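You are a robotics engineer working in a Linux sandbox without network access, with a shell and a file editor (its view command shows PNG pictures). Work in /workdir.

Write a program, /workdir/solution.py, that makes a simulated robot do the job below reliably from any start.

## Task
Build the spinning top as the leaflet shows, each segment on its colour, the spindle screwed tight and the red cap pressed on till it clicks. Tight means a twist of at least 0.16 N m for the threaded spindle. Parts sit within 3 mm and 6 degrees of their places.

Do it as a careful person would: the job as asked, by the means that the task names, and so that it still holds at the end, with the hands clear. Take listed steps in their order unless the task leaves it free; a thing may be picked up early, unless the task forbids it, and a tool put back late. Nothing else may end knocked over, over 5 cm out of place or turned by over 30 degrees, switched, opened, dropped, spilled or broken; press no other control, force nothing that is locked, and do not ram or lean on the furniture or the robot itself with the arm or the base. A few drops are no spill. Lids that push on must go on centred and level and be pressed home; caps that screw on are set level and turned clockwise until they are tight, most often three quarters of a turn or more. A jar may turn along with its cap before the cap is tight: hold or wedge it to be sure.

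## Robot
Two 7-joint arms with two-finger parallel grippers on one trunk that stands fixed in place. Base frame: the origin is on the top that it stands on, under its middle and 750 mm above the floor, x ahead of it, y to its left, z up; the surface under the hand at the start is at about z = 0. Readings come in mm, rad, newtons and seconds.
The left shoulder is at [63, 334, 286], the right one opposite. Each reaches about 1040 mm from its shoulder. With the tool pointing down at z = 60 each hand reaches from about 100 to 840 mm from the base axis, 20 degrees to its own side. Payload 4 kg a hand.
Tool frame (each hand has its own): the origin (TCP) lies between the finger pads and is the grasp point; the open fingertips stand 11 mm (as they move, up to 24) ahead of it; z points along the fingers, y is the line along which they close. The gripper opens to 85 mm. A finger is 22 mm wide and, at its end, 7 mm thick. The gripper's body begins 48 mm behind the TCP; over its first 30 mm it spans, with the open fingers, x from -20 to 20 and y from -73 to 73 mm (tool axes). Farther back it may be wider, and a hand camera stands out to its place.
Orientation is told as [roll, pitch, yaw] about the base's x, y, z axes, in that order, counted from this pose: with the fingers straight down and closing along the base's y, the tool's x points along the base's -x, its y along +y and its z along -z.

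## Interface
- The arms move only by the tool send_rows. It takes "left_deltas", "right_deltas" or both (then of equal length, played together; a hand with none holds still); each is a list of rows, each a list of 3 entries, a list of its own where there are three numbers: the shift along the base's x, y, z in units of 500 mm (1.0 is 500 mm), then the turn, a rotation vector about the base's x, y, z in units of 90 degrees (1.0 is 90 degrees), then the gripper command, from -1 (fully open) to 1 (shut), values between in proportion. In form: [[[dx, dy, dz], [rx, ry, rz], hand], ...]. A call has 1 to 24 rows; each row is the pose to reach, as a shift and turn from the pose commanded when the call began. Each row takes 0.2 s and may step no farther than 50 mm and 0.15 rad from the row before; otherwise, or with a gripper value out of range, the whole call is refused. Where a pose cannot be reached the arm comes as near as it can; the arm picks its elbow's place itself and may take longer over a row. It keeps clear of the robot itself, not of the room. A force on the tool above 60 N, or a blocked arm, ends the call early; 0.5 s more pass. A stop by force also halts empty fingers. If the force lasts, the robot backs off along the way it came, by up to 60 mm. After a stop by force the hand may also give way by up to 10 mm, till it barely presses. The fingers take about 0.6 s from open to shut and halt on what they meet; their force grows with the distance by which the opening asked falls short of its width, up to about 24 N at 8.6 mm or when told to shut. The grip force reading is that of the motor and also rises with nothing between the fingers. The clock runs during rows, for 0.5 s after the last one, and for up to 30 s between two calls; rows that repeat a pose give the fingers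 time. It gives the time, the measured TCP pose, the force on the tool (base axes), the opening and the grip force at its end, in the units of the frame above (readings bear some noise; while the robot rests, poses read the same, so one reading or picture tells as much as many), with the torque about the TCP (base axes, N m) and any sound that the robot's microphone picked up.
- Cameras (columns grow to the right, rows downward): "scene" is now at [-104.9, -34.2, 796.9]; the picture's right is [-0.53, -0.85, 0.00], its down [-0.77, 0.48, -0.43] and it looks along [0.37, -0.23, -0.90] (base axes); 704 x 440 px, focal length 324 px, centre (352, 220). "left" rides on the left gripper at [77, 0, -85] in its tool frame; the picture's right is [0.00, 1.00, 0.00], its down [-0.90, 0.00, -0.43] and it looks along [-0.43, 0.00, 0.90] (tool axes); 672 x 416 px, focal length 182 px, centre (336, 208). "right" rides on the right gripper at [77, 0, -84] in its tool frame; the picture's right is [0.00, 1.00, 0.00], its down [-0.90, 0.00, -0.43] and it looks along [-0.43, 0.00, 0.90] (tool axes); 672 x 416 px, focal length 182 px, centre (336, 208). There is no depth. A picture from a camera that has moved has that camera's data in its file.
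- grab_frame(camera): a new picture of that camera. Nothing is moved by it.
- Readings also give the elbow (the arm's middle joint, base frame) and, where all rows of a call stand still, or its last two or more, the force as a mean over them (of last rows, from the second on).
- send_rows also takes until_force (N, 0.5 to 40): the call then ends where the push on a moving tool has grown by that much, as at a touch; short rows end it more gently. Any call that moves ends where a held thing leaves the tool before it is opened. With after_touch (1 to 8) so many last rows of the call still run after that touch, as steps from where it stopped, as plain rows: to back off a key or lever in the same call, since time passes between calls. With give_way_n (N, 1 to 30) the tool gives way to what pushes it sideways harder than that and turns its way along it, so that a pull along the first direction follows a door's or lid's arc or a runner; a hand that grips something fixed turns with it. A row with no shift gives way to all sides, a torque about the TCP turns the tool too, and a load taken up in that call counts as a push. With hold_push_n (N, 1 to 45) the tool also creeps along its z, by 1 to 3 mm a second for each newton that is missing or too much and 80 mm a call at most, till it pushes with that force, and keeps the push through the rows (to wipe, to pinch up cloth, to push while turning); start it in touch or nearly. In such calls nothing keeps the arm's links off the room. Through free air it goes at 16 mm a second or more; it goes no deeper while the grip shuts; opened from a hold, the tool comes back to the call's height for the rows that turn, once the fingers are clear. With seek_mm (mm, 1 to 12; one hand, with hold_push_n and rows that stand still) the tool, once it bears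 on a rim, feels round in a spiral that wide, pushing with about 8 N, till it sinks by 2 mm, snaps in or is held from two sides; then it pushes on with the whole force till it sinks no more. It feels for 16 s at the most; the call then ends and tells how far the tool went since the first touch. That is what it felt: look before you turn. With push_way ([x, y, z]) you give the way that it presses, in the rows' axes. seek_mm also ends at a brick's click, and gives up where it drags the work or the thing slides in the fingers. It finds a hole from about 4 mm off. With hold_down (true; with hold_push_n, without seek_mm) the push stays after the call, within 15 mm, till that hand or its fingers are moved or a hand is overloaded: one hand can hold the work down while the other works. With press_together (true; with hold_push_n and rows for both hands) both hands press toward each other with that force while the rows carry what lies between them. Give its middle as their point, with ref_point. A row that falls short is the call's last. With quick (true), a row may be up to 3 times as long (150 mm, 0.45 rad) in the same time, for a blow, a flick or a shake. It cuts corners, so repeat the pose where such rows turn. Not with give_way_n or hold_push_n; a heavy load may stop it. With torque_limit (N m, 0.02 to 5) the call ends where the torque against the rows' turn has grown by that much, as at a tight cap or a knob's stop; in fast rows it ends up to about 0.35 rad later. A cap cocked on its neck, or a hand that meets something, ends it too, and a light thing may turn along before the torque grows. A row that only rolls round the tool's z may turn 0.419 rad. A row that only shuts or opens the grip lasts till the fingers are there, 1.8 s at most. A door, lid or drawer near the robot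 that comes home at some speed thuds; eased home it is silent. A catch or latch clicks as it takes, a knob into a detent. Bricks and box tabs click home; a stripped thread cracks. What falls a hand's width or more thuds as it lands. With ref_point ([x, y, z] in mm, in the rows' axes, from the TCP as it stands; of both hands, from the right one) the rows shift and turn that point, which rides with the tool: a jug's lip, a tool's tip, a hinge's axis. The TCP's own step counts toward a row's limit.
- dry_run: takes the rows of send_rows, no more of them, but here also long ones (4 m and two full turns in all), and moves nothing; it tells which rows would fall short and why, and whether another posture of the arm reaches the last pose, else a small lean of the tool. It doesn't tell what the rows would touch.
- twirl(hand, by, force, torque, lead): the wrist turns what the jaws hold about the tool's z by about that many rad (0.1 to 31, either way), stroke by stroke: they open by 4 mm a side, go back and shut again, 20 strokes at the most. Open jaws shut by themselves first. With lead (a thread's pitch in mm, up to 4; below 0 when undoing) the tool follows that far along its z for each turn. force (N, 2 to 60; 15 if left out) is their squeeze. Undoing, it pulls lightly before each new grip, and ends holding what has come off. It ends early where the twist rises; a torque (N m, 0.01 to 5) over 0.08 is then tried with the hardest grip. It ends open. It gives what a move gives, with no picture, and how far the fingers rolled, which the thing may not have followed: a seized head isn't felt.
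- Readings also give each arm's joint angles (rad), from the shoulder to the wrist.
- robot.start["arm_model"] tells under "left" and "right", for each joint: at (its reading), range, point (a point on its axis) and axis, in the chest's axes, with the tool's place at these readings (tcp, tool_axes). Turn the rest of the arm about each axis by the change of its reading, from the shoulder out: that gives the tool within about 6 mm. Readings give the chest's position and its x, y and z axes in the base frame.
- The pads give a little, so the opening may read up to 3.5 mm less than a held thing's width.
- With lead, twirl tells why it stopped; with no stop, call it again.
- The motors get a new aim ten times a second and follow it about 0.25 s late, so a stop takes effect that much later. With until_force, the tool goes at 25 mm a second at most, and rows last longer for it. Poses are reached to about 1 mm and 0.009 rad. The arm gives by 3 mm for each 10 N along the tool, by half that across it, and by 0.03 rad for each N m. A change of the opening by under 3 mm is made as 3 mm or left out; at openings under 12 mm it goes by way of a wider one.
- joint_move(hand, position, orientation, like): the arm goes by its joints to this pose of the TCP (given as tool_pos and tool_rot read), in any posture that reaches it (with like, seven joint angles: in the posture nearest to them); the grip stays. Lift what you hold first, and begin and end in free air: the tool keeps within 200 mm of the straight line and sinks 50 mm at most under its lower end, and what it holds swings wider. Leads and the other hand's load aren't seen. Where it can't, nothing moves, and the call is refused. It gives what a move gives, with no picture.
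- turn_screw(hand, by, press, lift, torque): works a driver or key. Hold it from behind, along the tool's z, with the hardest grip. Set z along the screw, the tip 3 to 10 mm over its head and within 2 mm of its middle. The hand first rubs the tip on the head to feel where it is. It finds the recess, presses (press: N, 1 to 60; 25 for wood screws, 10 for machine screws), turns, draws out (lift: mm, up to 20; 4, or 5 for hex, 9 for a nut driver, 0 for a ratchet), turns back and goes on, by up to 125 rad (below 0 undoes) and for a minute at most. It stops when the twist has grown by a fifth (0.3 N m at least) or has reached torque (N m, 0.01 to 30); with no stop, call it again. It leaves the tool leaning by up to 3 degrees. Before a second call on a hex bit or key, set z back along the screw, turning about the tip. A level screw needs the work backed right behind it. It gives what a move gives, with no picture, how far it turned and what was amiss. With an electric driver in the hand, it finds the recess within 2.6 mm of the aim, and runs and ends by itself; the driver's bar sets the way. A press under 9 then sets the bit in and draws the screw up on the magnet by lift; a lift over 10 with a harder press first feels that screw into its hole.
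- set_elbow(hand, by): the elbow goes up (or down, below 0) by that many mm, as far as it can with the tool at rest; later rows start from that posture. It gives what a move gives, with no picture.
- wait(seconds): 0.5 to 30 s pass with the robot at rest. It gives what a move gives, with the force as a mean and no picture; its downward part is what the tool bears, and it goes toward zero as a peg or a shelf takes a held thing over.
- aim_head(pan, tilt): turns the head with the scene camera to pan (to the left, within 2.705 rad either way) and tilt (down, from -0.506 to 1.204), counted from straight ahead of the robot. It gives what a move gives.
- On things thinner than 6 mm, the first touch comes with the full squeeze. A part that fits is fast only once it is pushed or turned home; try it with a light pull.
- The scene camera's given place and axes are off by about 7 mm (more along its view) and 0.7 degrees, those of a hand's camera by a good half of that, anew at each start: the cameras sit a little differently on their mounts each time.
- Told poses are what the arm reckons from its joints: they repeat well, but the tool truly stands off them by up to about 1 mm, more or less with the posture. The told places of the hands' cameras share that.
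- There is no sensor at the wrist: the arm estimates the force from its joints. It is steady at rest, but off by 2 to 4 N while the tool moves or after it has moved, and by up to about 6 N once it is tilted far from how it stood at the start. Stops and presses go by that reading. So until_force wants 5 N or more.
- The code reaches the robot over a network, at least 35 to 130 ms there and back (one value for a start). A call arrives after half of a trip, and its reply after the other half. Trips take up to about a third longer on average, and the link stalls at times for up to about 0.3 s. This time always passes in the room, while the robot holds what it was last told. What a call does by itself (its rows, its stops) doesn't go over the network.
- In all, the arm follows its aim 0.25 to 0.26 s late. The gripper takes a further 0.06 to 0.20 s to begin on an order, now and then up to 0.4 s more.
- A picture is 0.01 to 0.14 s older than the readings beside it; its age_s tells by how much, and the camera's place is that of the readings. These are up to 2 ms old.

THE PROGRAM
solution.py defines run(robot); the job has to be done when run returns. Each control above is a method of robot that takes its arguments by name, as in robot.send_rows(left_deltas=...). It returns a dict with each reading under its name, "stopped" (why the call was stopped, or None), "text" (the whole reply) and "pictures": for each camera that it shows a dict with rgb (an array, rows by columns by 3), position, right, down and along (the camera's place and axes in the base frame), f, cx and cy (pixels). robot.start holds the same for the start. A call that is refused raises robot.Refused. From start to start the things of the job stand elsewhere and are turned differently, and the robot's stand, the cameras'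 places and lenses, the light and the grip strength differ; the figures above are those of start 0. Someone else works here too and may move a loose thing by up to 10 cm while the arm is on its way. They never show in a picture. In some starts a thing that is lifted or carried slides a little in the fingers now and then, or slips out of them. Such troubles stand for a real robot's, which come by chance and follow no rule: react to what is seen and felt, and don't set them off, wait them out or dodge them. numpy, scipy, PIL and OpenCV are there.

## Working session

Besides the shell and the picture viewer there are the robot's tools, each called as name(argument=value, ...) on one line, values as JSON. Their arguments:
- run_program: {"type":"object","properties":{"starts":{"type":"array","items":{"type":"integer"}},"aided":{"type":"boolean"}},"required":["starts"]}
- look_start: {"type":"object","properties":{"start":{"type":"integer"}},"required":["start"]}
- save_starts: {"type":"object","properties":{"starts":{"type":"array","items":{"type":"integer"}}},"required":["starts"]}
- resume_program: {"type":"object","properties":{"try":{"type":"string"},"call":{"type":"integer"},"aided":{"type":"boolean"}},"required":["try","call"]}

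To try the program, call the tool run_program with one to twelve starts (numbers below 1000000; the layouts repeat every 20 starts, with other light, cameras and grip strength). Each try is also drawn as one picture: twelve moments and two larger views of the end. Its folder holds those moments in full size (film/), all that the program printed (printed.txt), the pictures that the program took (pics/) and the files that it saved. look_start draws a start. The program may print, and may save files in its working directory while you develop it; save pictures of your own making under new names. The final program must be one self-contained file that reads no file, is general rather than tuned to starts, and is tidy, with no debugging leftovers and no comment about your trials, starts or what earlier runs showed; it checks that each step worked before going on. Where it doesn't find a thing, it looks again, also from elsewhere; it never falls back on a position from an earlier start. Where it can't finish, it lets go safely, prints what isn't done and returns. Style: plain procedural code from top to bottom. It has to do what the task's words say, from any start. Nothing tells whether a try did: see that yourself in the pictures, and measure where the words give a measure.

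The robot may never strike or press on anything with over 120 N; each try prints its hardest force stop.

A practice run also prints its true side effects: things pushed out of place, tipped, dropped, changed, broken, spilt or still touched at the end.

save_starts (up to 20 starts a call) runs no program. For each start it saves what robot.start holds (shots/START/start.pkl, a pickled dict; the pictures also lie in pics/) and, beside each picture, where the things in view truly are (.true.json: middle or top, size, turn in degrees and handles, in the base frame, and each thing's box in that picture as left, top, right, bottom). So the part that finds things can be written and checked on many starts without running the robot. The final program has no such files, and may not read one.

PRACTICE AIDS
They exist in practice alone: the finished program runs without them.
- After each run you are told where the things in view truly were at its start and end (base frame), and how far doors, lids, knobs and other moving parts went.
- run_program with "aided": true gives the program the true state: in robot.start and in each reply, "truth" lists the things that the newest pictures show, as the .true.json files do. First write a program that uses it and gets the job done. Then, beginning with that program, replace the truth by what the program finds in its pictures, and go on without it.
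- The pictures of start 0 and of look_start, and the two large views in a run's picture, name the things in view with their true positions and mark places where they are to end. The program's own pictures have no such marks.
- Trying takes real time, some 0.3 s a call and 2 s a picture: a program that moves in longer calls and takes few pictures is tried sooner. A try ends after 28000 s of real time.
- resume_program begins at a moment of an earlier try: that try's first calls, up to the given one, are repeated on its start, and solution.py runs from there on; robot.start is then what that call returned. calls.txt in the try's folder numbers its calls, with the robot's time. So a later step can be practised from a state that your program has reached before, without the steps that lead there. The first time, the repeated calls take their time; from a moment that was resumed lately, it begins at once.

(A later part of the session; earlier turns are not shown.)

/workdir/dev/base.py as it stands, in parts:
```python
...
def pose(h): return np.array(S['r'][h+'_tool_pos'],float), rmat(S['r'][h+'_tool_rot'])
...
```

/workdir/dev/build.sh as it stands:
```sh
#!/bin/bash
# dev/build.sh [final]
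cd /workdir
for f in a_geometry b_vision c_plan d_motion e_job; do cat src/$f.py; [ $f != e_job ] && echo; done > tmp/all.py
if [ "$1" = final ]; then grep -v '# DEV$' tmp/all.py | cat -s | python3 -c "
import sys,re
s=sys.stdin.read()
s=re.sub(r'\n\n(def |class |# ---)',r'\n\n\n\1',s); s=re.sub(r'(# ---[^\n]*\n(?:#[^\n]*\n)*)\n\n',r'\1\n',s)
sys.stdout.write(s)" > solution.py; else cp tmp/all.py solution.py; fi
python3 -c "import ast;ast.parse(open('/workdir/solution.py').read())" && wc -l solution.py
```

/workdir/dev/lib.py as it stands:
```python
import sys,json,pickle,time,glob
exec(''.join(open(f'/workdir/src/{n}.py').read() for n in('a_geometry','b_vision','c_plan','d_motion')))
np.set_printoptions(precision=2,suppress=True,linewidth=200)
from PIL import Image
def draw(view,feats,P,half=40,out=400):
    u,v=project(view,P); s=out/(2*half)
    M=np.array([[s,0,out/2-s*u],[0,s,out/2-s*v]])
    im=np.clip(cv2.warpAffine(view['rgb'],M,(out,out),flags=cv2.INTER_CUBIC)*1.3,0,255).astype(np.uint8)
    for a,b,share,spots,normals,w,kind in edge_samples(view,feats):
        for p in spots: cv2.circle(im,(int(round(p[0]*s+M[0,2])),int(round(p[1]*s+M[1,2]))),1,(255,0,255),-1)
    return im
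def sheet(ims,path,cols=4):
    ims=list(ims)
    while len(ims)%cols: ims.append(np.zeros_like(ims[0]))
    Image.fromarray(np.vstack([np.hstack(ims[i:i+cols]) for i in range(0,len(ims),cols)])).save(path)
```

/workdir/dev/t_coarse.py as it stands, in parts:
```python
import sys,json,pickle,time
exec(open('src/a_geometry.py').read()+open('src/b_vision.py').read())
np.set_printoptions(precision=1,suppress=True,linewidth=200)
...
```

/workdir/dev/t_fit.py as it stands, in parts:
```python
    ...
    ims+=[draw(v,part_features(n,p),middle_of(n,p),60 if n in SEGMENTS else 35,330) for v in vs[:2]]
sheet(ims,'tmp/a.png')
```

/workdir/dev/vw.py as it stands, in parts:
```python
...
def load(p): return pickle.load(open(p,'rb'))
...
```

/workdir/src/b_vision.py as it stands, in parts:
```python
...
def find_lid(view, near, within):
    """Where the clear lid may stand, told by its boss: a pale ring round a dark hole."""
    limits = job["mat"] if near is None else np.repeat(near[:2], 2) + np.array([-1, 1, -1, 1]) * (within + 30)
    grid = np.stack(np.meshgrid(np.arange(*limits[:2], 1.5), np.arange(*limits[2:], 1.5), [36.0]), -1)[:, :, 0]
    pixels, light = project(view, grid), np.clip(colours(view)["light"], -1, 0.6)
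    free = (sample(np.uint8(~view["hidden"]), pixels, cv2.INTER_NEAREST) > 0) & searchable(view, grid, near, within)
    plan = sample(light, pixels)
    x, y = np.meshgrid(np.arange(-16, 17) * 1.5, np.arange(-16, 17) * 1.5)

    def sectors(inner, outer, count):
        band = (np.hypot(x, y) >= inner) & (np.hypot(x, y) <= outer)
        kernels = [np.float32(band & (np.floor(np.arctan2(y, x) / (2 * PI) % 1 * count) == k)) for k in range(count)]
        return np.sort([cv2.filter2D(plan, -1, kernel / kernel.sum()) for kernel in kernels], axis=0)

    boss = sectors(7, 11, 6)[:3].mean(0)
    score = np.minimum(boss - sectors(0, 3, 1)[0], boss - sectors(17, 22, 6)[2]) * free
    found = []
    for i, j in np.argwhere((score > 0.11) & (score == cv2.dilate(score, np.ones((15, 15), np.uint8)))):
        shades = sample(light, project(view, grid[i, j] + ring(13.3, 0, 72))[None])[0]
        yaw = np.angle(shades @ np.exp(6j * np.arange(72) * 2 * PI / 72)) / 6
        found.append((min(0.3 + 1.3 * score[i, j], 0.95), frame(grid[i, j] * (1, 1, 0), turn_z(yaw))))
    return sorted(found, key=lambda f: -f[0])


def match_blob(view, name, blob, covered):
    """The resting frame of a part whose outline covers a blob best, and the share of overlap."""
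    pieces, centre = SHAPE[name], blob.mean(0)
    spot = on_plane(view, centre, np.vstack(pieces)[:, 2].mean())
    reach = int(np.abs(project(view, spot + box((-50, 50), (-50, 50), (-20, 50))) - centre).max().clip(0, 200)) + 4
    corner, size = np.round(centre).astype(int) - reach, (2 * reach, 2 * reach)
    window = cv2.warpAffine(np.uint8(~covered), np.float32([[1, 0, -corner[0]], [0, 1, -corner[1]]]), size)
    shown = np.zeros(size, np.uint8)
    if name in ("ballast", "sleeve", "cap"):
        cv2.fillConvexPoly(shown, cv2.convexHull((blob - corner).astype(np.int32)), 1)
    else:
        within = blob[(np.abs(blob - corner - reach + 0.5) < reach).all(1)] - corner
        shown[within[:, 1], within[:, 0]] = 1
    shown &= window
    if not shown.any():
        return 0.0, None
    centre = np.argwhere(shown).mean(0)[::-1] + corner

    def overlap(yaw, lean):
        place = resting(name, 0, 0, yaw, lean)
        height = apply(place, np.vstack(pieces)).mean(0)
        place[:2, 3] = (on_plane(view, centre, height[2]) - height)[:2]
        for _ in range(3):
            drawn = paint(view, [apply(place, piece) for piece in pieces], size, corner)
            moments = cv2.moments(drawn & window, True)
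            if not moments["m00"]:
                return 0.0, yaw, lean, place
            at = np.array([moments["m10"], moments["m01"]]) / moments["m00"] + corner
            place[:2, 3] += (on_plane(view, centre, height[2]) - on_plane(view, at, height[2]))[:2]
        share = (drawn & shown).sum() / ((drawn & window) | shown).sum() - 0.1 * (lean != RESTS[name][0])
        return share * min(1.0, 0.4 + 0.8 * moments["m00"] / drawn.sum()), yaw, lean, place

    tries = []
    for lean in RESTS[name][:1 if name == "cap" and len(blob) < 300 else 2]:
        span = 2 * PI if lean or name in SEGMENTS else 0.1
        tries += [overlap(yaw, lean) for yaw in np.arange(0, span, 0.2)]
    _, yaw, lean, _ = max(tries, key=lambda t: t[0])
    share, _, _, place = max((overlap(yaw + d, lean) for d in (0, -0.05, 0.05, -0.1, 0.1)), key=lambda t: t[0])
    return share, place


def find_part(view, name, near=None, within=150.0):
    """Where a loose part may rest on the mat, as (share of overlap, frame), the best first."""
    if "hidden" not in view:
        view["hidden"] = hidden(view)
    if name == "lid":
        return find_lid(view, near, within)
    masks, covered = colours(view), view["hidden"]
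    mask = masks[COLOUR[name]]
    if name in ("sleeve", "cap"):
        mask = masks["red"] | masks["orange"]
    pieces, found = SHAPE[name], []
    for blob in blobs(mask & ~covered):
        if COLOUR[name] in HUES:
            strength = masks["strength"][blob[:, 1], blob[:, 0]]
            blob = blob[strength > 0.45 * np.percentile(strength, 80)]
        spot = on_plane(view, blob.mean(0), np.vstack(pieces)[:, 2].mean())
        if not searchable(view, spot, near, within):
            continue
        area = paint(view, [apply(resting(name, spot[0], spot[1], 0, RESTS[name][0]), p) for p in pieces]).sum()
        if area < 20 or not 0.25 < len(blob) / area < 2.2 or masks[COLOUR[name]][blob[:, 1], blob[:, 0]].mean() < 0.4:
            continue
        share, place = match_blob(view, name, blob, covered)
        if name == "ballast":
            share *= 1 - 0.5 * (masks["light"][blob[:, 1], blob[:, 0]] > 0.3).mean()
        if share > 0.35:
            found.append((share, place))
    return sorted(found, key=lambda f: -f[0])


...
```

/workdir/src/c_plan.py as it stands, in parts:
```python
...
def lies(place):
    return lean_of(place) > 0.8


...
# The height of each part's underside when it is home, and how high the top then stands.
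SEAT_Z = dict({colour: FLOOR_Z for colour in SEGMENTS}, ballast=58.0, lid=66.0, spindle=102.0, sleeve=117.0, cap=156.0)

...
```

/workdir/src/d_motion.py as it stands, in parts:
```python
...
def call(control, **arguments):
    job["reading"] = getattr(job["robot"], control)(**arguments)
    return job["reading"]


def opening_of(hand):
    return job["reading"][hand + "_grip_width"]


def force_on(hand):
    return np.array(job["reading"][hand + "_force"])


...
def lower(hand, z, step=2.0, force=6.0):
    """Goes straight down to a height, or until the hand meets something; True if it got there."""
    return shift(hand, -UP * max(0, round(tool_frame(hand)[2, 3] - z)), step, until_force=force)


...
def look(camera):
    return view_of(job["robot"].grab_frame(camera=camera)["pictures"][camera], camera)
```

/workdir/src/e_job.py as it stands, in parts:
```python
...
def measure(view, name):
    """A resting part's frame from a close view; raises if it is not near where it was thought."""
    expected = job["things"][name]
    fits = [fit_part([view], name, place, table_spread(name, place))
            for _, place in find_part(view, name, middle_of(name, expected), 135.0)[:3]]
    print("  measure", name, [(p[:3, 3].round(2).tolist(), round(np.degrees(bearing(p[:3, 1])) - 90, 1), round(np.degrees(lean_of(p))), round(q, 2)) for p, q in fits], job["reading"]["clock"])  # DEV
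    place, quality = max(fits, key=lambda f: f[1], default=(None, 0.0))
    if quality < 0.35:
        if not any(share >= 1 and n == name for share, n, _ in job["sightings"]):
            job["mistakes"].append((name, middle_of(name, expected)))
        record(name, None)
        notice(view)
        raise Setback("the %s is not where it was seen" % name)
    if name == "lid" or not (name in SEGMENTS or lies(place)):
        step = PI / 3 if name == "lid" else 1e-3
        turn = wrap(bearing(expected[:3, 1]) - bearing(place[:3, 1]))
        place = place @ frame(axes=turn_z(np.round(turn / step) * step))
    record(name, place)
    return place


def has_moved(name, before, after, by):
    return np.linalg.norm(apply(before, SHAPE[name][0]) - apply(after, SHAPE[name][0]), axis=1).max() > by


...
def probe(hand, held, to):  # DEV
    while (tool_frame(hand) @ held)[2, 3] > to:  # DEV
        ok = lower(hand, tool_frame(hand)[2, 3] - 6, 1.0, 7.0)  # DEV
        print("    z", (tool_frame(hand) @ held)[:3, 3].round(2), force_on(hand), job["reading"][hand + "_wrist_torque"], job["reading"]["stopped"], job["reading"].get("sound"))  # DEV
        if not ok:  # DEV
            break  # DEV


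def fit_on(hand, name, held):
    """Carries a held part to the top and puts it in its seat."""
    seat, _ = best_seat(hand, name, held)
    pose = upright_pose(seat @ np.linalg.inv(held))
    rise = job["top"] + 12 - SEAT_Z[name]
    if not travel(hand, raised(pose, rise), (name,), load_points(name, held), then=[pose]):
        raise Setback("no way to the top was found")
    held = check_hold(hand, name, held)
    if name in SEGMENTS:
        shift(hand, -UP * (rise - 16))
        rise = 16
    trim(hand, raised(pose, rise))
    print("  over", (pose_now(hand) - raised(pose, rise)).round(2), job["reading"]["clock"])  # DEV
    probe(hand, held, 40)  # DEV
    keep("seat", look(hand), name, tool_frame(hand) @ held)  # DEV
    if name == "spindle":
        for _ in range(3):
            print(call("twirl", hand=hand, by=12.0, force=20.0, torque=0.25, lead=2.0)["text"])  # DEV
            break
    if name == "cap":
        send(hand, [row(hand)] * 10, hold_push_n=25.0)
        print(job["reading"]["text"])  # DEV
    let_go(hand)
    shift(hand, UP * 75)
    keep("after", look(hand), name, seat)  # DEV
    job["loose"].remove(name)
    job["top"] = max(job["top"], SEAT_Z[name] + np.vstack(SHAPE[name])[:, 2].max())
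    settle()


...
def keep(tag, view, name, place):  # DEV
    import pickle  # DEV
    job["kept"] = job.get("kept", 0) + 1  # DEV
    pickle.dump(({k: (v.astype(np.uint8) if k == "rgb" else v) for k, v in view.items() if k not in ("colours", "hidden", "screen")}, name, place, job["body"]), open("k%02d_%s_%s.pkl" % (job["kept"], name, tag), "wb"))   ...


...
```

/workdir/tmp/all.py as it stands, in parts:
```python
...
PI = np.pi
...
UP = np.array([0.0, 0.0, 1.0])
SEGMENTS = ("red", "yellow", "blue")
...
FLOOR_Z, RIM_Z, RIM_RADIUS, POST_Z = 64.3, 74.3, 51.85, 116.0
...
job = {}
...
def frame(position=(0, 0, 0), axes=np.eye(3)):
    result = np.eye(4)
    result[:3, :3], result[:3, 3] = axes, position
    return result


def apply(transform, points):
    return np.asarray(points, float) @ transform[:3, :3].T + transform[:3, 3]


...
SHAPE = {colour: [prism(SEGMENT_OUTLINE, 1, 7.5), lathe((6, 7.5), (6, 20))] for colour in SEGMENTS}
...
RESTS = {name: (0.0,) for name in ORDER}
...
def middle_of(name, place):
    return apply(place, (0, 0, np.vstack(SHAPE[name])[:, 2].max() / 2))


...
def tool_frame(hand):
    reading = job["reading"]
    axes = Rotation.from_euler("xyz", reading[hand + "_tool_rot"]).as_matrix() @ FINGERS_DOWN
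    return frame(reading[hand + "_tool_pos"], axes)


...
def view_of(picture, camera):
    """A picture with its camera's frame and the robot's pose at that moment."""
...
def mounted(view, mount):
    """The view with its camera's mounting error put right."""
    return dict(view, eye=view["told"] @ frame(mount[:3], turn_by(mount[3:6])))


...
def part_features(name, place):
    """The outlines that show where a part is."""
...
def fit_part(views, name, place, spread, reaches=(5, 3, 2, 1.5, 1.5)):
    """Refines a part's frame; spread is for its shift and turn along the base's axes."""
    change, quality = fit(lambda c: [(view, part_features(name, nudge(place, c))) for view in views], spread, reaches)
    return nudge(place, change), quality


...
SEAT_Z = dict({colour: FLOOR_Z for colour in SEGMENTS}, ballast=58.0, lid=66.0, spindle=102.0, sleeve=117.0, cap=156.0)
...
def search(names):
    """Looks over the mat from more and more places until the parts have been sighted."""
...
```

View /workdir/runs/008_start18/film.png

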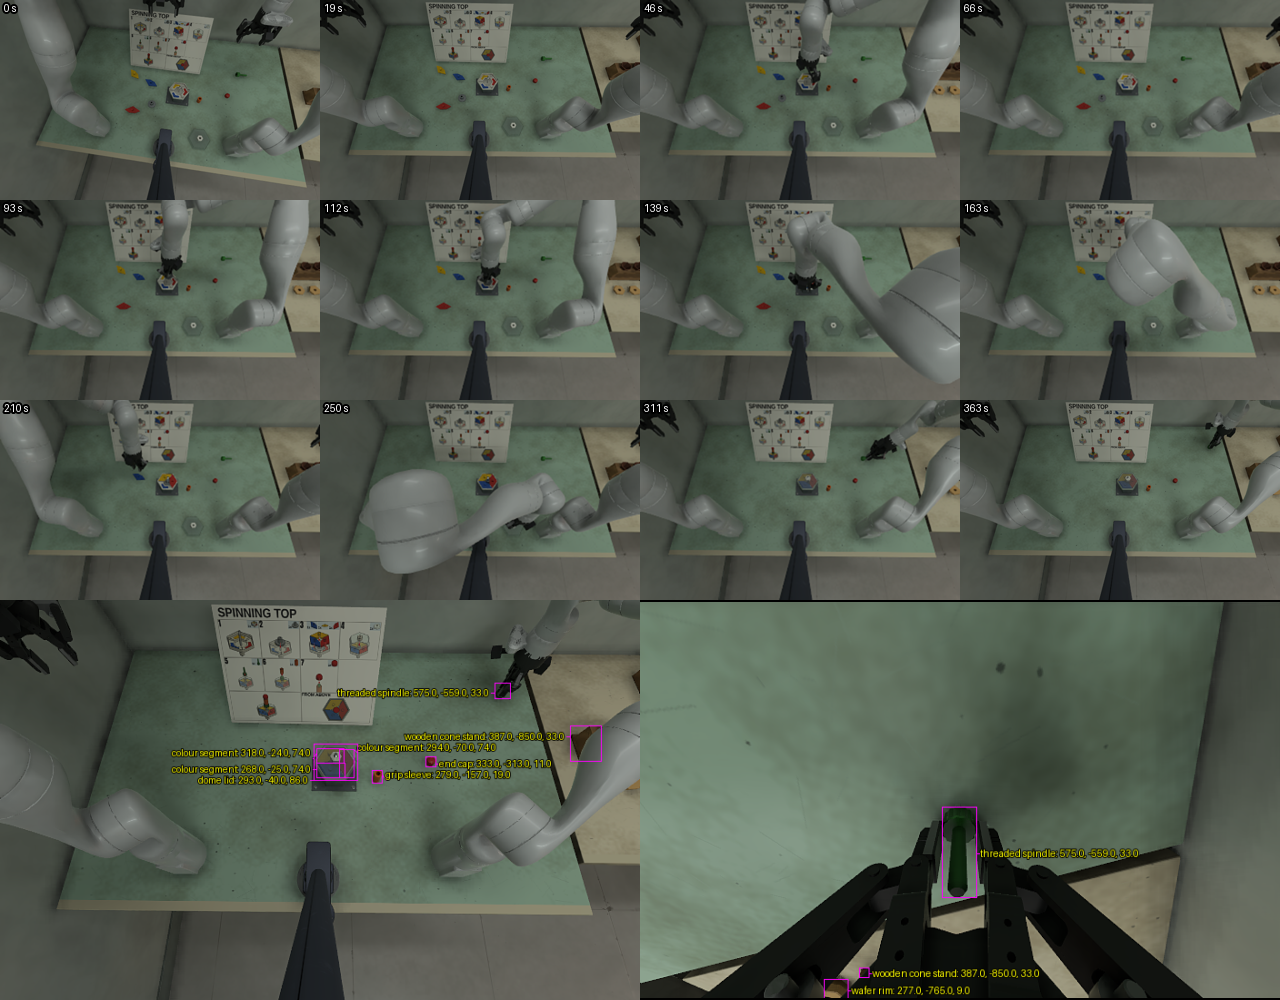

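```bash
cd /workdir; cat > dev/kept.py <<'E'
exec(open('/workdir/dev/lib.py').read())
run=sys.argv[1]; pat=sys.argv[2] if len(sys.argv)>2 else ''; half=int(sys.argv[3]) if len(sys.argv)>3 else 75; size=int(sys.argv[4]) if len(sys.argv)>4 else 300
import re
ims=[]
for f in sorted(glob.glob(glob.glob(f'runs/{run}_*')[0]+'/k*.pkl')):
    if not re.search(pat,f.split('/')[-1]): continue
    v,n,p,b=pickle.load(open(f,'rb')); v['rgb']=v['rgb'].astype(np.float32)
    if 'after' in f and p[2,3]<1: p=frame(UP*SEAT_Z[n])@p
    im=draw(v,part_features(n,p),middle_of(n,p),half,size); cv2.putText(im,f.split('/')[-1][:-4],(4,14),0,.5,(255,255,0)); ims.append(im)
sheet(ims,'tmp/a.png',max(1,1400//size))
E
python3 dev/kept.py 008 'ballast|red|blue|lid|spindle' 70 340
```

```text
(no output)
```

View /workdir/tmp/a.png

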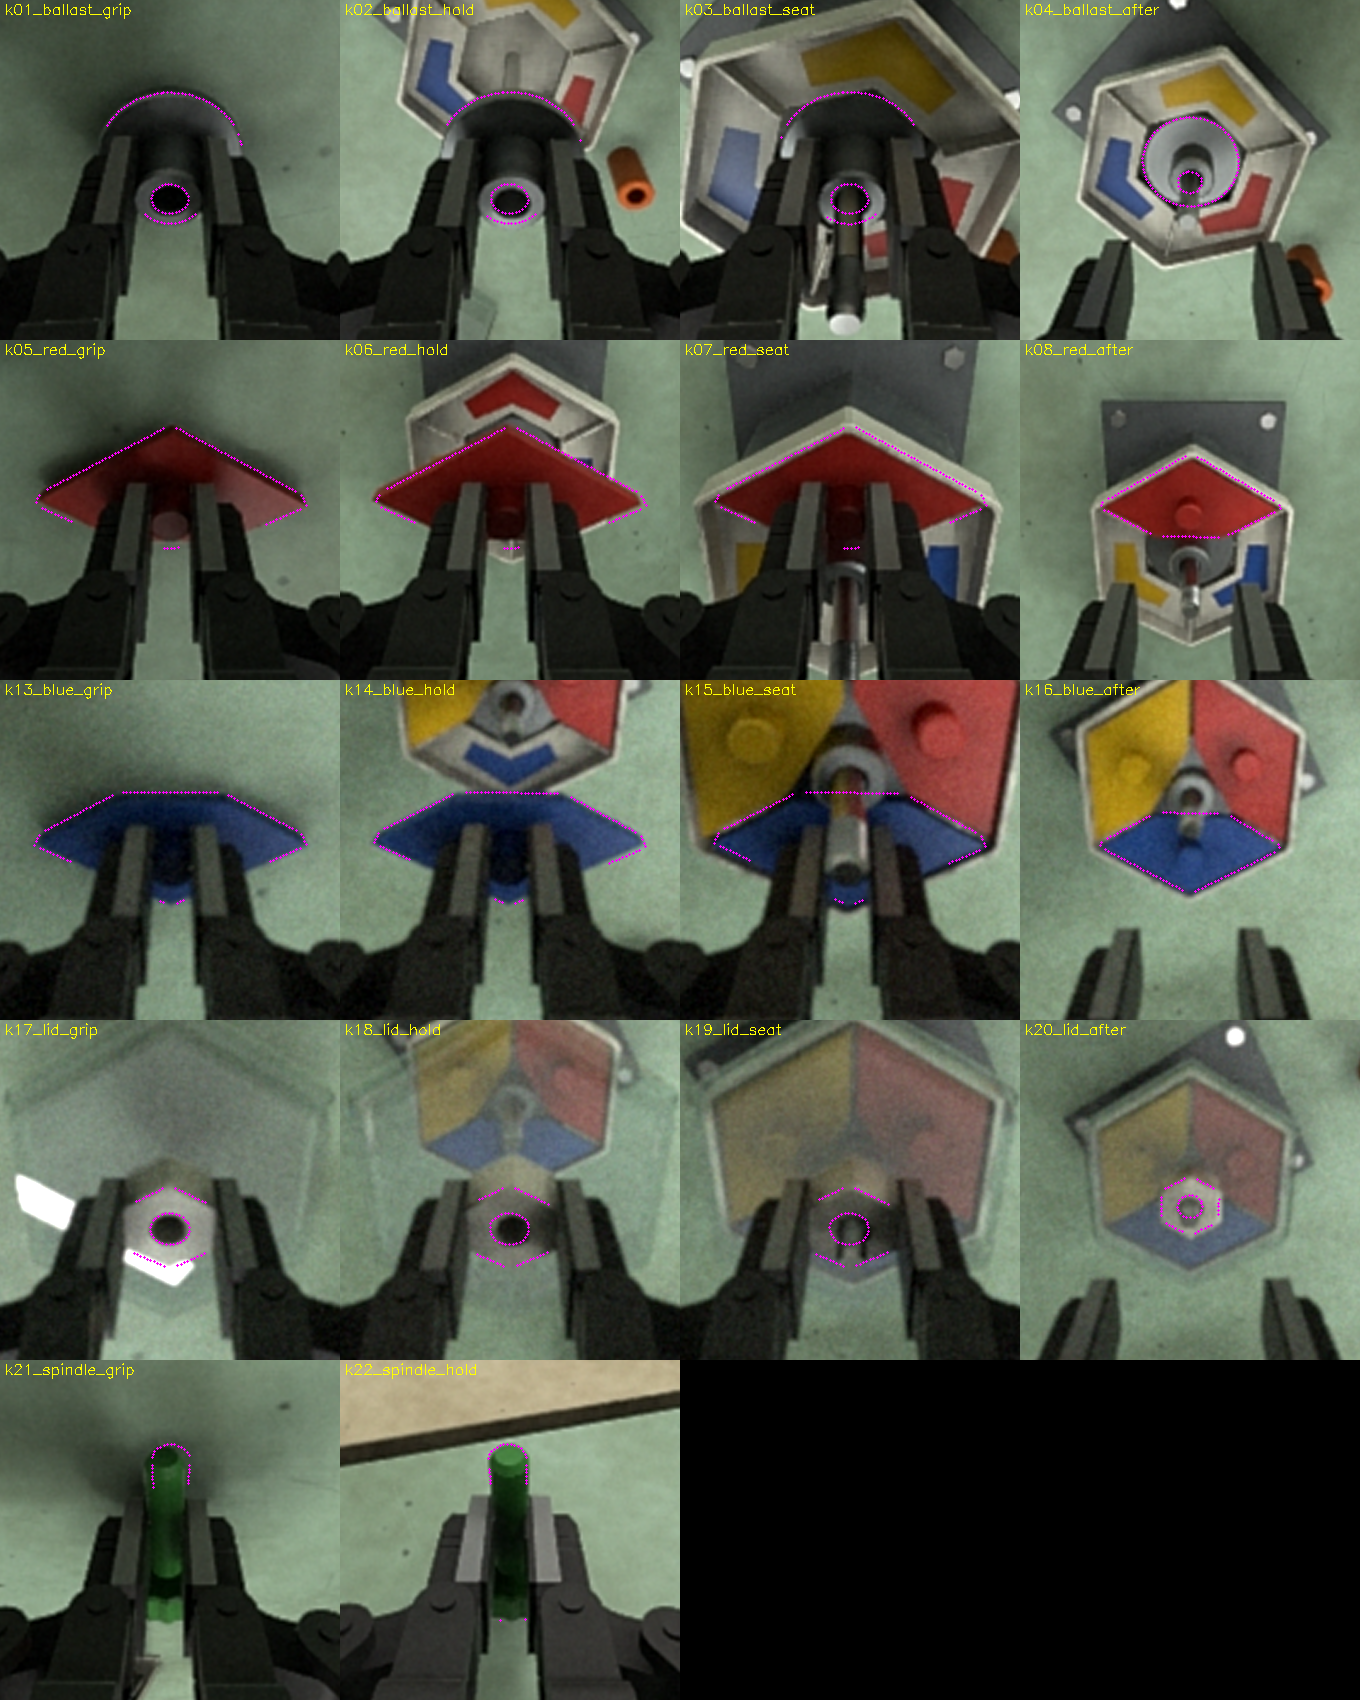

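```bash
cd /workdir; python3 - <<'E'
s=open('src/b_vision.py').read()
s=s.replace('''    """The resting frame of a part whose outline covers a blob best, and the share of overlap."""''','''    """For each way to rest, the frame in which a part covers a blob best, as (share of overlap, frame)."""''')
s=s.replace('''    if not shown.any():
        return 0.0, None''','''    if not shown.any():
        return []''')
a=s.index('    tries = []\n    for lean in RESTS'); b=s.index('def find_part')
s=s[:a]+'''    matches = []
    for lean in RESTS[name][:1 if name == "cap" and len(blob) < 300 else 2]:
        yaws = np.arange(0, 2 * PI, 0.2) if lean or name in SEGMENTS else [0.0]
        yaw = max(yaws, key=lambda y: overlap(y, lean)[0])
        matches.append(max((overlap(yaw + d, lean) for d in (0, -0.05, 0.05, -0.1, 0.1)), key=lambda m: m[0]))
    return matches


'''+s[b:]
s=s.replace("return 0.0, yaw, lean, place","return 0.0, place").replace("drawn.sum()), yaw, lean, place","drawn.sum()), place")
s=s.replace("- 0.1 * (lean != RESTS[name][0])","- 0.06 * (lean != RESTS[name][0])")
a=s.index("        share, place = match_blob"); b=s.index("    return sorted(found, key=lambda f: -f[0])\n\n\n# ------")
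s=s[:a]+'''        trust = 1 - 0.5 * (name == "ballast") * (masks["light"][blob[:, 1], blob[:, 0]] > 0.3).mean()
        found += [(trust * share, place) for share, place in match_blob(view, name, blob, covered) if trust * share > 0.35]
'''+s[b:]
open('src/b_vision.py','w').write(s)
s=open('src/c_plan.py').read()
s=s.replace("dict({colour: FLOOR_Z for colour in SEGMENTS}, ballast=58.0, lid=66.0, spindle=102.0, sleeve=117.0, cap=156.0)","dict({colour: 64.0 for colour in SEGMENTS}, ballast=55.0, lid=68.0, spindle=104.0, sleeve=119.0, cap=158.0)")
open('src/c_plan.py','w').write(s)
s=open('src/e_job.py').read()
s=s.replace("135.0)[:3]]","135.0)[:4]]")
s=s.replace('''    return np.linalg.norm(apply(before, SHAPE[name][0]) - apply(after, SHAPE[name][0]), axis=1).max() > by''','''    points = np.vstack(SHAPE[name])
    return lies(before) != lies(after) or np.linalg.norm(apply(before, points) - apply(after, points), axis=1).max() > by''')
s=s.replace('''        for _ in range(3):
            print(call("twirl", hand=hand, by=12.0, force=20.0, torque=0.25, lead=2.0)["text"])  # DEV
            break
''','''        for _ in range(8):
            r = call("twirl", hand=hand, by=4.0, force=20.0, torque=0.25, lead=2.0)
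            print(r["text"].split("left_tool_pos")[0], r["stopped"], (tool_frame(hand) @ held)[:3, 3], force_on(hand), r[hand + "_wrist_torque"], opening_of(hand), r[hand + "_joint angles"])  # DEV
            if _ == 0: print(r["text"], list(r))  # DEV
            keep("twirl", look(hand), name, tool_frame(hand) @ held)  # DEV
            if r["stopped"]: break  # DEV
''')
s=s.replace('''        print(job["reading"]["text"])  # DEV''','''        print(job["reading"]["text"], list(job["reading"]), (tool_frame(hand) @ held)[:3, 3])  # DEV''')
s=s.replace('probe(hand, held, 40)  # DEV','lower(hand, pose[2] + 14, 2.0, 7.0); probe(hand, held, 40)  # DEV')
s=s.replace('''job["reading"]["stopped"], job["reading"].get("sound"))''','''bool(job["reading"]["stopped"]), job["reading"].get("sound"))''')
open('src/e_job.py','w').write(s)
E
dev/build.sh
```

```text
1371 solution.py
```

run_program(starts=[18,11])

```text
start 18: the program crashed; ended at 622 s after 365 calls; force stops 0; side effects: none; picture: runs/009_start18/film.png
truly, at the start (base frame, mm): ballast weight middle [224.0, 96.0, 13.0], turned -137.0 degrees; colour segment middle [177.0, 192.0, 10.0], turned 2.0 degrees; colour segment middle [396.0, 231.0, 10.0], turned 136.0 degrees; colour segment middle [351.0, 123.0, 10.0], turned 155.0 degrees; dome lid middle [71.0, -166.0, 18.0], turned -28.0 degrees; grip sleeve middle [279.0, -157.0, 19.0], turned 70.0 degrees; threaded spindle middle [482.0, -400.0, 10.0], turned -33.0 degrees; end cap middle [333.0, -313.0, 11.0], turned 137.0 degrees; leaflet middle [553.0, 54.0, 133.0], turned -91.0 degrees; spinning top body middle [293.0, -40.0, 62.0], turned -90.0 degrees
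truly, at the end (base frame, mm): colour segment middle [293.0, -69.0, 74.0], turned -90.0 degrees; colour segment middle [319.0, -25.0, 74.0], turned 30.0 degrees; colour segment middle [267.0, -25.0, 74.0], turned 149.0 degrees; dome lid middle [293.0, -40.0, 86.0], turned -90.0 degrees; grip sleeve middle [293.0, -40.0, 140.0], turned 121.0 degrees; threaded spindle middle [293.0, -40.0, 138.0], turned 8.0 degrees; end cap middle [333.0, -313.0, 11.0], turned 137.0 degrees; spinning top body middle [293.0, -40.0, 62.0], turned -90.0 degrees; leaflet middle [553.0, 54.0, 133.0], turned -91.0 degrees
22.0 24.0 [ 0.5   0.19  0.15 -0.   -0.  ] [-0.5 -1.6 -0.9]
  held [ 0.19  1.19 38.39] [-180.    -0.3 -105.2] 0.93
  hold 22.0 [-0.68 -0.48 -0.09] [ 0.  -1.2 -0.3] 0.84
  over [ 0.03  0.41  0.09 -0.    0.  ] 543.2
    z [291.97 -39.41 126.91] [ 0.4 -0.7 -0.7] [0.16, 0.13, 0.16] False None
    z [291.97 -39.41 120.91] [-0.3 -1.1 -1.6] [0.12, -0.12, 0.18] False None
    z [291.87 -39.51 120.81] [-0.7 -0.8 -0.9] [0.15, -0.17, 0.19] True None
plan cap right 0 -15 move [334.58, -307.03, 28.55, -2.53, -0.26]
  measure cap [([329.93, -304.65, 13.0], np.float64(-51.1), 90, np.float64(0.64)), ([332.18, -314.32, 0.0], np.float64(-5.7), 0, np.float64(0.7))] 567.6
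plan cap right 0 0 fit [332.18, -314.32, 27.02, -2.53, 0.0]
  measure cap [([329.7, -304.74, 13.0], np.float64(-57.9), 90, np.float64(0.63)), ([332.03, -314.11, 0.0], np.float64(5.7), 0, np.float64(0.56))] 570.4
plan cap right 180 -25 stand [337.9, -317.8, 28.92, 2.13, -0.44]
  measure cap [([332.35, -312.2, 0.0], np.float64(0.0), 0, np.float64(0.81)), ([326.55, -319.3, 13.0], np.float64(18.0), 90, np.float64(0.69))] 577.8
plan cap left 90 0 fit [332.35, -312.2, 27.02, 0.56, 0.0]
  measure cap [([332.51, -311.2, 0.0], np.float64(0.0), 0, np.float64(0.46)), ([335.19, -321.74, 13.0], np.float64(-240.2), 90, np.float64(0.61))] 598.1
plan cap left 180 -30 stand [326.69, -306.88, 28.8, -1.05, -0.52]
  measure cap [([332.96, -312.98, 0.0], np.float64(5.7), 0, np.float64(0.71)), ([338.47, -304.2, 13.0], np.float64(-158.5), 90, np.float64(0.65))] 605.8
plan cap right 0 0 fit [332.96, -312.98, 27.02, -4.19, 0.0]
  measure cap [([325.27, -318.17, 13.0], np.float64(17.3), 90, np.float64(0.72)), ([332.39, -312.61, 0.0], np.float64(0.0), 0, np.float64(0.56))] 622.0
Traceback (most recent call last):
  File "solution.py", line 1371, in run
    mount_part(name)
    ~~~~~~~~~~^^^^^^
  File "solution.py", line 1343, in mount_part
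    hand, held, pitch, purpose = take(name)
                                 ~~~~^^^^^^
  File "solution.py", line 1242, in take
    hand, turn, pitch, purpose = come_over(name)
                                 ~~~~~~~~~^^^^^^
  File "solution.py", line 1237, in come_over
    raise Setback("the %s does not stay in its place" % name)
<run_path>.Setback: the cap does not stay in its place

start 11: the program crashed; ended at 320 s after 249 calls; force stops 0; side effects: spin spindle is still touched; picture: runs/009_start11/film.png
truly, at the start (base frame, mm): ballast weight middle [389.0, -21.0, 13.0], turned 178.0 degrees; colour segment middle [203.0, 286.0, 10.0], turned -56.0 degrees; colour segment middle [211.0, 130.0, 10.0], turned -167.0 degrees; colour segment middle [306.0, 61.0, 10.0], turned 171.0 degrees; dome lid middle [48.0, -180.0, 18.0], turned 140.0 degrees; grip sleeve middle [309.0, -280.0, 19.0], turned -6.0 degrees; threaded spindle middle [372.0, -342.0, 10.0], turned -106.0 degrees; end cap middle [395.0, -121.0, 11.0], turned -117.0 degrees; leaflet middle [547.0, -87.0, 133.0], turned -86.0 degrees; spinning top body middle [293.0, -90.0, 62.0], turned -90.0 degrees
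truly, at the end (base frame, mm): ballast weight middle [292.0, -90.0, 68.0], turned -146.0 degrees; colour segment middle [293.0, -120.0, 74.0], turned -90.0 degrees; colour segment middle [319.0, -75.0, 74.0], turned 29.0 degrees; colour segment middle [267.0, -75.0, 74.0], turned 151.0 degrees; dome lid middle [293.0, -90.0, 86.0], turned 30.0 degrees; grip sleeve middle [309.0, -280.0, 19.0], turned -6.0 degrees; threaded spindle middle [366.0, -594.0, 63.0], turned 38.0 degrees; end cap middle [395.0, -121.0, 11.0], turned -117.0 degrees; wafer rim middle [277.0, -815.0, 9.0], turned -98.0 degrees; wafer cone middle [387.0, -900.0, 49.0], turned -90.0 degrees; wooden cone stand middle [387.0, -900.0, 33.0], turned -90.0 degrees
   0.8  0.6] [-0.52, -0.22, 0.12] False None
    z [270.59 -76.64  65.7 ] [-0.6 -0.8  1. ] [-0.39, -0.22, 0.14] False None
    z [270.79 -76.84  64.3 ] [-0.1  0.2  1.7] [-0.5, -0.17, 0.12] True None
plan lid left 180 0 fit [48.42, -179.47, 47.11, 3.49, 0.0]
  measure lid [([47.93, -179.52, 0.0], np.float64(20.0), 0, np.float64(1.0))] 233.2
  measure lid [([47.67, -179.29, 0.0], np.float64(20.6), 0, np.float64(0.97))] 234.3
  gripped 25.0 21.2 [-0.67 -0.81  0.09 -6.28 -0.  ] [-0.1  0.3  1.3]
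  held [-0.06  0.12 47.2 ] [179.8   0.1  -0.4] 0.73
  hold 25.0 [0.83 0.03 1.67] [ 0.   2.3 -0.3] 0.37
  over [ 0.54  0.14 -0.35 -0.    0.  ] 247.9
    z [293.38 -89.93  75.5 ] [-0.2  0.1  0.7] [-0.25, 0.03, 0.01] False None
    z [292.79 -90.38  70.1 ] [-1.4 -2.8 -0.1] [-0.35, -0.03, 0.25] False None
    z [292.98 -90.44  68.2 ] [-1.  -0.6  0.6] [-0.37, 0.01, 0.17] True None
plan spindle right 180 -30 stand [372.07, -352.99, 28.71, 1.66, -0.52]
  measure spindle [([367.56, -309.55, 15.64], np.float64(-84.1), 100, np.float64(0.95))] 279.2
  measure spindle [([367.25, -309.31, 15.64], np.float64(-83.8), 100, np.float64(0.93))] 280.4
  gripped 9.9 21.0 [ 0.37  0.4   0.29 -6.28 -0.  ] [0.7 0.6 1.7]
  held [-30.23  -0.11  32.9 ] [-178.1  -70.    -0.9] 0.85
  aside [ 383.07 -585.17   39.91    0.52    1.22]
  hold 9.9 [ 0.79  0.01 -0.39] [ 0.  -0.3 -0.2] 1.0
  down [ 0.43  0.77 -0.01 -0.   -0.  ] [-1.7 -0.9  1.4] None
plan spindle right 150 0 fit [365.88, -594.73, 27.52, 0.0, 0.0]
  measure spindle [([364.88, -594.5, 0.0], np.float64(-2.9), 0, np.float64(1.0)), ([353.9, -595.21, 15.64], np.float64(3.7), 100, np.float64(0.51))] 310.6
  measure spindle [([364.75, -594.01, 0.0], np.float64(5.7), 0, np.float64(1.0)), ([353.53, -594.39, 15.64], np.float64(3.2), 100, np.float64(0.47))] 311.6
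  gripped 26.9 21.3 [-0.25  0.71  0.08  0.    0.  ] [-0.1  0.6  1.4]
  held [-1.1   0.61 27.6 ] [-179.9   -0.1  -30. ] 0.88
Traceback (most recent call last):
  File "solution.py", line 1371, in run
    mount_part(name)
    ~~~~~~~~~~^^^^^^
  File "solution.py", line 1345, in mount_part
    fit_on(hand, name, held)
    ~~~~~~^^^^^^^^^^^^^^^^^^
  File "solution.py", line 1313, in fit_on
    raise Setback("no way to the top was found")
<run_path>.Setback: no way to the top was found
```

```bash
cd /workdir; sed 's/np.float64//g' runs/009_start18/printed.txt | awk '/plan spindle/{f=1} f' | cut -c1-900 | head -70; head -3 runs/009_start18/calls.txt | cut -c1-200; python3 dev/kept.py 009_start18 2>/dev/null; ls runs/009_start18 | tr '\n' ' '
```

```text
plan spindle right 180 -30 stand [479.82, -415.96, 28.71, 1.71, -0.52]
  measure spindle [([478.32, -369.04, 15.64], (-82.5), 100, (0.98))] 280.7
  measure spindle [([478.47, -368.52, 15.64], (-82.2), 100, (0.9))] 281.9
  gripped 9.9 24.3 [ 0.35  0.57  0.19 -6.28  0.  ] [0.7 0.1 0. ]
  held [-30.78   0.64  33.  ] [178.4 -70.1   0.4] 0.86
  aside [ 580.21 -540.14   40.51    1.31    1.22]
  hold 9.6 [ 1.11 -0.01  0.5 ] [ 0.   1.6 -0.4] 0.94
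  down [-1.21 -0.36  1.39 -0.   -0.  ] [ 0.1 -1.1 -2.5] stopped in row 9 (right hand): the force on the tool changed by as much as was asked; the commanded pose now lies on the row's line, as far along as the tool got
plan spindle right 0 0 fit [573.12, -560.06, 27.52, -1.84, 0.0]
  measure spindle [([573.64, -561.46, 0.0], (-2.9), 0, (0.99)), ([576.15, -550.53, 15.64], (-101.9), 100, (0.54))] 315.0
  measure spindle [([577.66, -550.85, 15.64], (-110.0), 100, (0.51)), ([573.84, -561.48, 0.0], (-2.9), 0, (1.0))] 316.1
  gripped 26.4 23.8 [ 0.46  0.28  0.18 -0.   -0.  ] [ 0.1 -0.6 -1.1]
  held [-0.8   0.09 27.7 ] [179.7  -0.1 179.9] 0.77
  hold 26.4 [-0.07  0.04  0.6 ] [ 0.  -4.6 -0.6] 0.92
  over [-0.56  0.08 -0.2   0.    0.  ] 331.7
    z [292.46 -41.49 111.3 ] [-0.9 -0.7 -1.6] [0.06, 0.33, 0.09] False None
    z [292.33 -41.49 111.2 ] [-0.2 -0.5 -0.7] [0.07, 0.3, 0.09] True None
clock: 358.6
 None [292.54 -40.19 110.8 ] [ 2.   0.6 -1.7] [0.15, 0.3, -0.24] 40.9 [1.264, 0.403, 0.489, 2.014, -0.255, 0.785, -0.682]
clock: 358.6
left_tool_pos: [323.7, 459.9, 379.9]
left_tool_rot: [0.0, -0.002, -2.693]
left_force: [0.6, -1.8, -3.1]
left_mean force: [0.57, -1.76, -3.06]
left_wrist_torque: [0.28, 0.0, -0.04]
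left_grip_width: 41.5
left_gripper_force: 0.1
left_joint angles: [-0.508, -0.044, -0.042, 1.667, -0.002, 1.52, 0.017]
left_elbow: [41.0, 326.0, 706.0]
right_tool_pos: [293.3, -40.0, 138.5]
right_tool_rot: [0.005, 0.002, 3.086]
right_force: [2.0, 0.6, -1.7]
right_mean force: [2.04, 0.51, -1.7]
right_wrist_torque: [0.15, 0.3, -0.24]
right_grip_width: 40.9
right_gripper_force: 0.0
right_joint angles: [1.264, 0.403, 0.489, 2.014, -0.255, 0.785, -0.682]
right_elbow: [116.9, -172.0, 672.0]
chest position: [0.0, -0.1, 285.7]
chest axes: [[1.0, 0.0, 0.0], [0.0, 1.0, 0.0], [0.0, 0.0, 1.0]]
head pan, tilt: [-0.002, 1.199]
fingers rolled: 3.997
strokes: 3 ['stopped', 'text', 'clock', 'left_tool_pos', 'left_tool_rot', 'left_force', 'left_mean force', 'left_wrist_torque', 'left_grip_width', 'left_gripper_force', 'left_joint angles', 'left_elbow', 'right_tool_pos', 'right_tool_rot', 'right_force', 'right_mean force', 'right_wrist_torque', 'right_grip_width', 'right_gripper_force', 'right_joint angles', 'right_elbow', 'chest position', 'chest axes', 'head pan, tilt', 'fingers rolled', 'strokes', 'pictures']
clock: 379.1
 None [292.07 -40.1  110.19] [-0.1 -0.9  0.2] [0.2, -0.02, -0.09] 40.9 [1.337, 0.415, 0.583, 2.019, -0.302, 0.794, -1.473]
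clock: 399.7
 None [292.45 -39.62 109.39] [ 0.7  0.5 -0.9] [-0.1, 0.04, 0.2] 40.9 [1.44, 0.445, 0.726, 2.025, -0.387, 0.813, -2.22]
clock: 419.3
 None [292.75 -39.37 108.49] [ 0.4 -0.8 -0.2] [0.22, -0.18, 0.03] 40.9 [1.477, 0.468, 0.791, 2.021, -0.435, 0.836, -3.007]
clock: 449.3
 None [291.46 -40.31 108.2 ] [-0.6  0.6 -0.9] [-0.06, -0.11, -0.06] 40.9 [1.318, 0.424, 0.56, 2.012, -0.293, 0.799, -0.869]
clock: 469.9
 None [292.01 -39.66 107.69] [ 2.2  1.  -0.6] [-0.01, 0.23, 0.14] 40.9 [1.403, 0.449, 0.686, 2.012, -0.372, 0.826, -1.625]
clock: 490.4
 None [292.36 -39.33 107.59] [ 2.  -0.1  0.8] [0.25, 0.36, -0.1] 40.9 [1.497, 0.485, 0.831, 2.014, -0.466, 0.859, -2.356]
clock: 510.0
 None [291.93 -39.33 106.89] [ 1.9 -0.2 -0.5] [0.19, 0.23, -0.08] 40.9 [1.616, 0.559, 1.028, 2.018, -0.597, 0.925, -3.058]
plan sleeve left 75 0 fit [277.17, -157.16, 38.25, 1.21, 0.0]
  measure sleeve [([278.31, -156.12, 0.0], (-5.7), 0, (0.75)), ([287.16, -129.55, 11.0], (-108.8), 90, (0.36))] 533.5
  measure sleeve [([278.2, -155.89, 0.0], (-5.7), 0, (0.56)), ([289.16, -130.05, 11.0], (-113.3), 90, (0.25))] 534.7
  gripped 22.0 24.0 [ 0.5   0.19  0.15 -0.   -0.  ] [-0.5 -1.6 -0.9]
  held [ 0.19  1.19 38.39] [-180.    -0.3 -105.2] 0.93
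  hold 22.0 [-0.68 -0.48 -0.09] [ 0.  -1.2 -0.3] 0.84
  over [ 0.03  0.41  0.09 -0.    0.  ] 543.2
    z [291.97 -39.41 126.91] [ 0.4 -0.7 -0.7] [0.16, 0.13, 0.16] False None
    z [291.97 -39.41 120.91] [-0.3 -1.1 -1.6] [0.12, -0.12, 0.18] False None
    z [291.87 -39.51 120.81] [-0.7 -0.8 -0.9] [0.15, -0.17, 0.19] True None
plan cap right 0 -15 move [334.58, -307.03, 28.55, -2.53, -0.26]
  measure cap [([329.93, -304.65, 13.0], (-51.1), 90, (0.64)), ([332.18, -314.32, 0.0], (-5.7), 0, (0.7))] 567.6
plan cap right 0 0 fit [332.18, -314.32, 27.02, -2.53, 0.0]
1 1.2 s send_rows
2 9.6 s joint_move
3 17.4 s joint_move
calls.txt film film.png k01_ballast_grip.pkl k02_ballast_hold.pkl k03_ballast_seat.pkl k04_ballast_after.pkl k05_red_grip.pkl k06_red_hold.pkl k07_red_seat.pkl k08_red_after.pkl k09_yellow_grip.pkl k10_yellow_hold.pkl k11_yellow_seat.pkl k12_yellow_after.pkl k13_blue_grip.pkl k14_blue_hold.pkl k15_blue_seat.pkl k16_blue_after.pkl k17_lid_grip.pkl k18_lid_hold.pkl k19_lid_seat.pkl k20_lid_after.pkl k21_spindle_grip.pkl k22_spindle_hold.pkl k23_spindle_grip.pkl k24_spindle_hold.pkl k25_spindle_seat.pkl k26_spindle_twirl.pkl k27_spindle_twirl.pkl k28_spindle_twirl.pkl k29_spindle_twirl.pkl k30_spindle_twirl.pkl k31_spindle_twirl.pkl k32_spindle_twirl.pkl k33_spindle_twirl.pkl k34_spindle_after.pkl k35_sleeve_grip.pkl k36_sleeve_hold.pkl k37_sleeve_seat.pkl k38_sleeve_after.pkl pics printed.txt solution.py 
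```

```bash
cd /workdir; ls runs/009_start18/pics | tail -16; cat runs/009_start18/pics/$(ls runs/009_start18/pics | tail -2 | head -1); cat >> dev/lib.py <<'E'
def pic_view(path,mount=np.zeros(6)):
    j=json.load(open(path.replace('.png','.json'))); rgb=np.array(Image.open(path).convert('RGB')).astype(np.float32)
    told=frame(j['position'],np.stack([j[k] for k in('right','down','along')],1))
    cam=path.split('_')[-1][:-4]
    return mounted({'rgb':rgb,'told':told,'f':j['f'],'camera':cam,'centre':np.array([j['cx'],j['cy']])-.5,'arms':[],'fingers':[]},np.array(mount,float))
E
head -2 runs/009_start18/printed.txt
```

```text
344_left.json
344_left.png
347_left.json
347_left.png
353_right.json
353_right.png
357_right.json
357_right.png
361_right.json
361_right.png
394_left.json
394_left.png
398_left.json
398_left.png
409_right.json
409_right.png
{"position": [371.5, -380.3, 181.2], "right": [-0.866, -0.5002, 0.001], "down": [-0.4498, 0.7795, 0.436], "along": [-0.2188, 0.3771, -0.9], "f": 182.2, "cx": 336.0, "cy": 208.0, "age_s": 0.013}calibrated left [ 1.74 -3.16 -0.45] [ 0.26  0.03 -0.04] [292.38 -39.04   0.01] -89.79 0.93 41.3
calibrated right [ 0.61 -0.64 -0.28] [ 0.08 -0.27 -0.19] [293.41 -41.15   0.  ] -90.16 0.98 65.7
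```

```bash
cd /workdir; cat > tmp/capt.py <<'E'
exec(open('dev/lib.py').read())
M={'left':np.r_[1.74,-3.16,-.45,np.radians([.26,.03,-.04])],'right':np.r_[.61,-.64,-.28,np.radians([.08,-.27,-.19])]}
vs=[pic_view(f,M[f.split('_')[-1][:-4]]) for f in sorted(glob.glob('runs/009_start18/pics/*.png'))[-6:]]
ims=[]
for v in vs:
    p,q=fit_part([v],'cap',frame((332.5,-312.5,0)),(4,4,0,0,0,0)); print(p[:3,3],q)
    ims.append(draw(v,part_features('cap',p),middle_of('cap',p),26,330))
d=pickle.load(open('shots/2/start.pkl','rb'))
job.update({'reading':d,'arm model':d['arm_model'],'mount':{'right':np.r_[-1.818,.698,-.015,np.radians([-.218,-.073,.01])]},'body':{},'top':116})
for k in ('caps','cap1a'):
    P=pickle.load(open(f'runs/005_start2/{k}.pkl','rb')); job['reading']=P['read']; v=view_of(P,'right')
    p,q=fit_part([v],'cap',frame((364.8,-343,0)),(.4,.4,0,0,0,0)); print(p[:3,3],q)
    ims.append(draw(v,part_features('cap',p),middle_of('cap',p),26,330))
sheet(ims,'tmp/a.png')
E
python3 tmp/capt.py
```

```text
[ 332.19 -314.35    0.  ] 0.7166666666666667
[ 332.   -314.07    0.  ] 0.5614035087719298
[ 332.34 -312.2     0.  ] 0.8103448275862069
[ 332.64 -311.22    0.  ] 0.42105263157894735
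[ 332.7  -313.13    0.  ] 0.6666666666666666
[ 332.39 -312.59    0.  ] 0.5614035087719298
[ 364.58 -342.98    0.  ] 0.7407407407407407
[ 364.63 -342.96    0.  ] 0.7323943661971831
```

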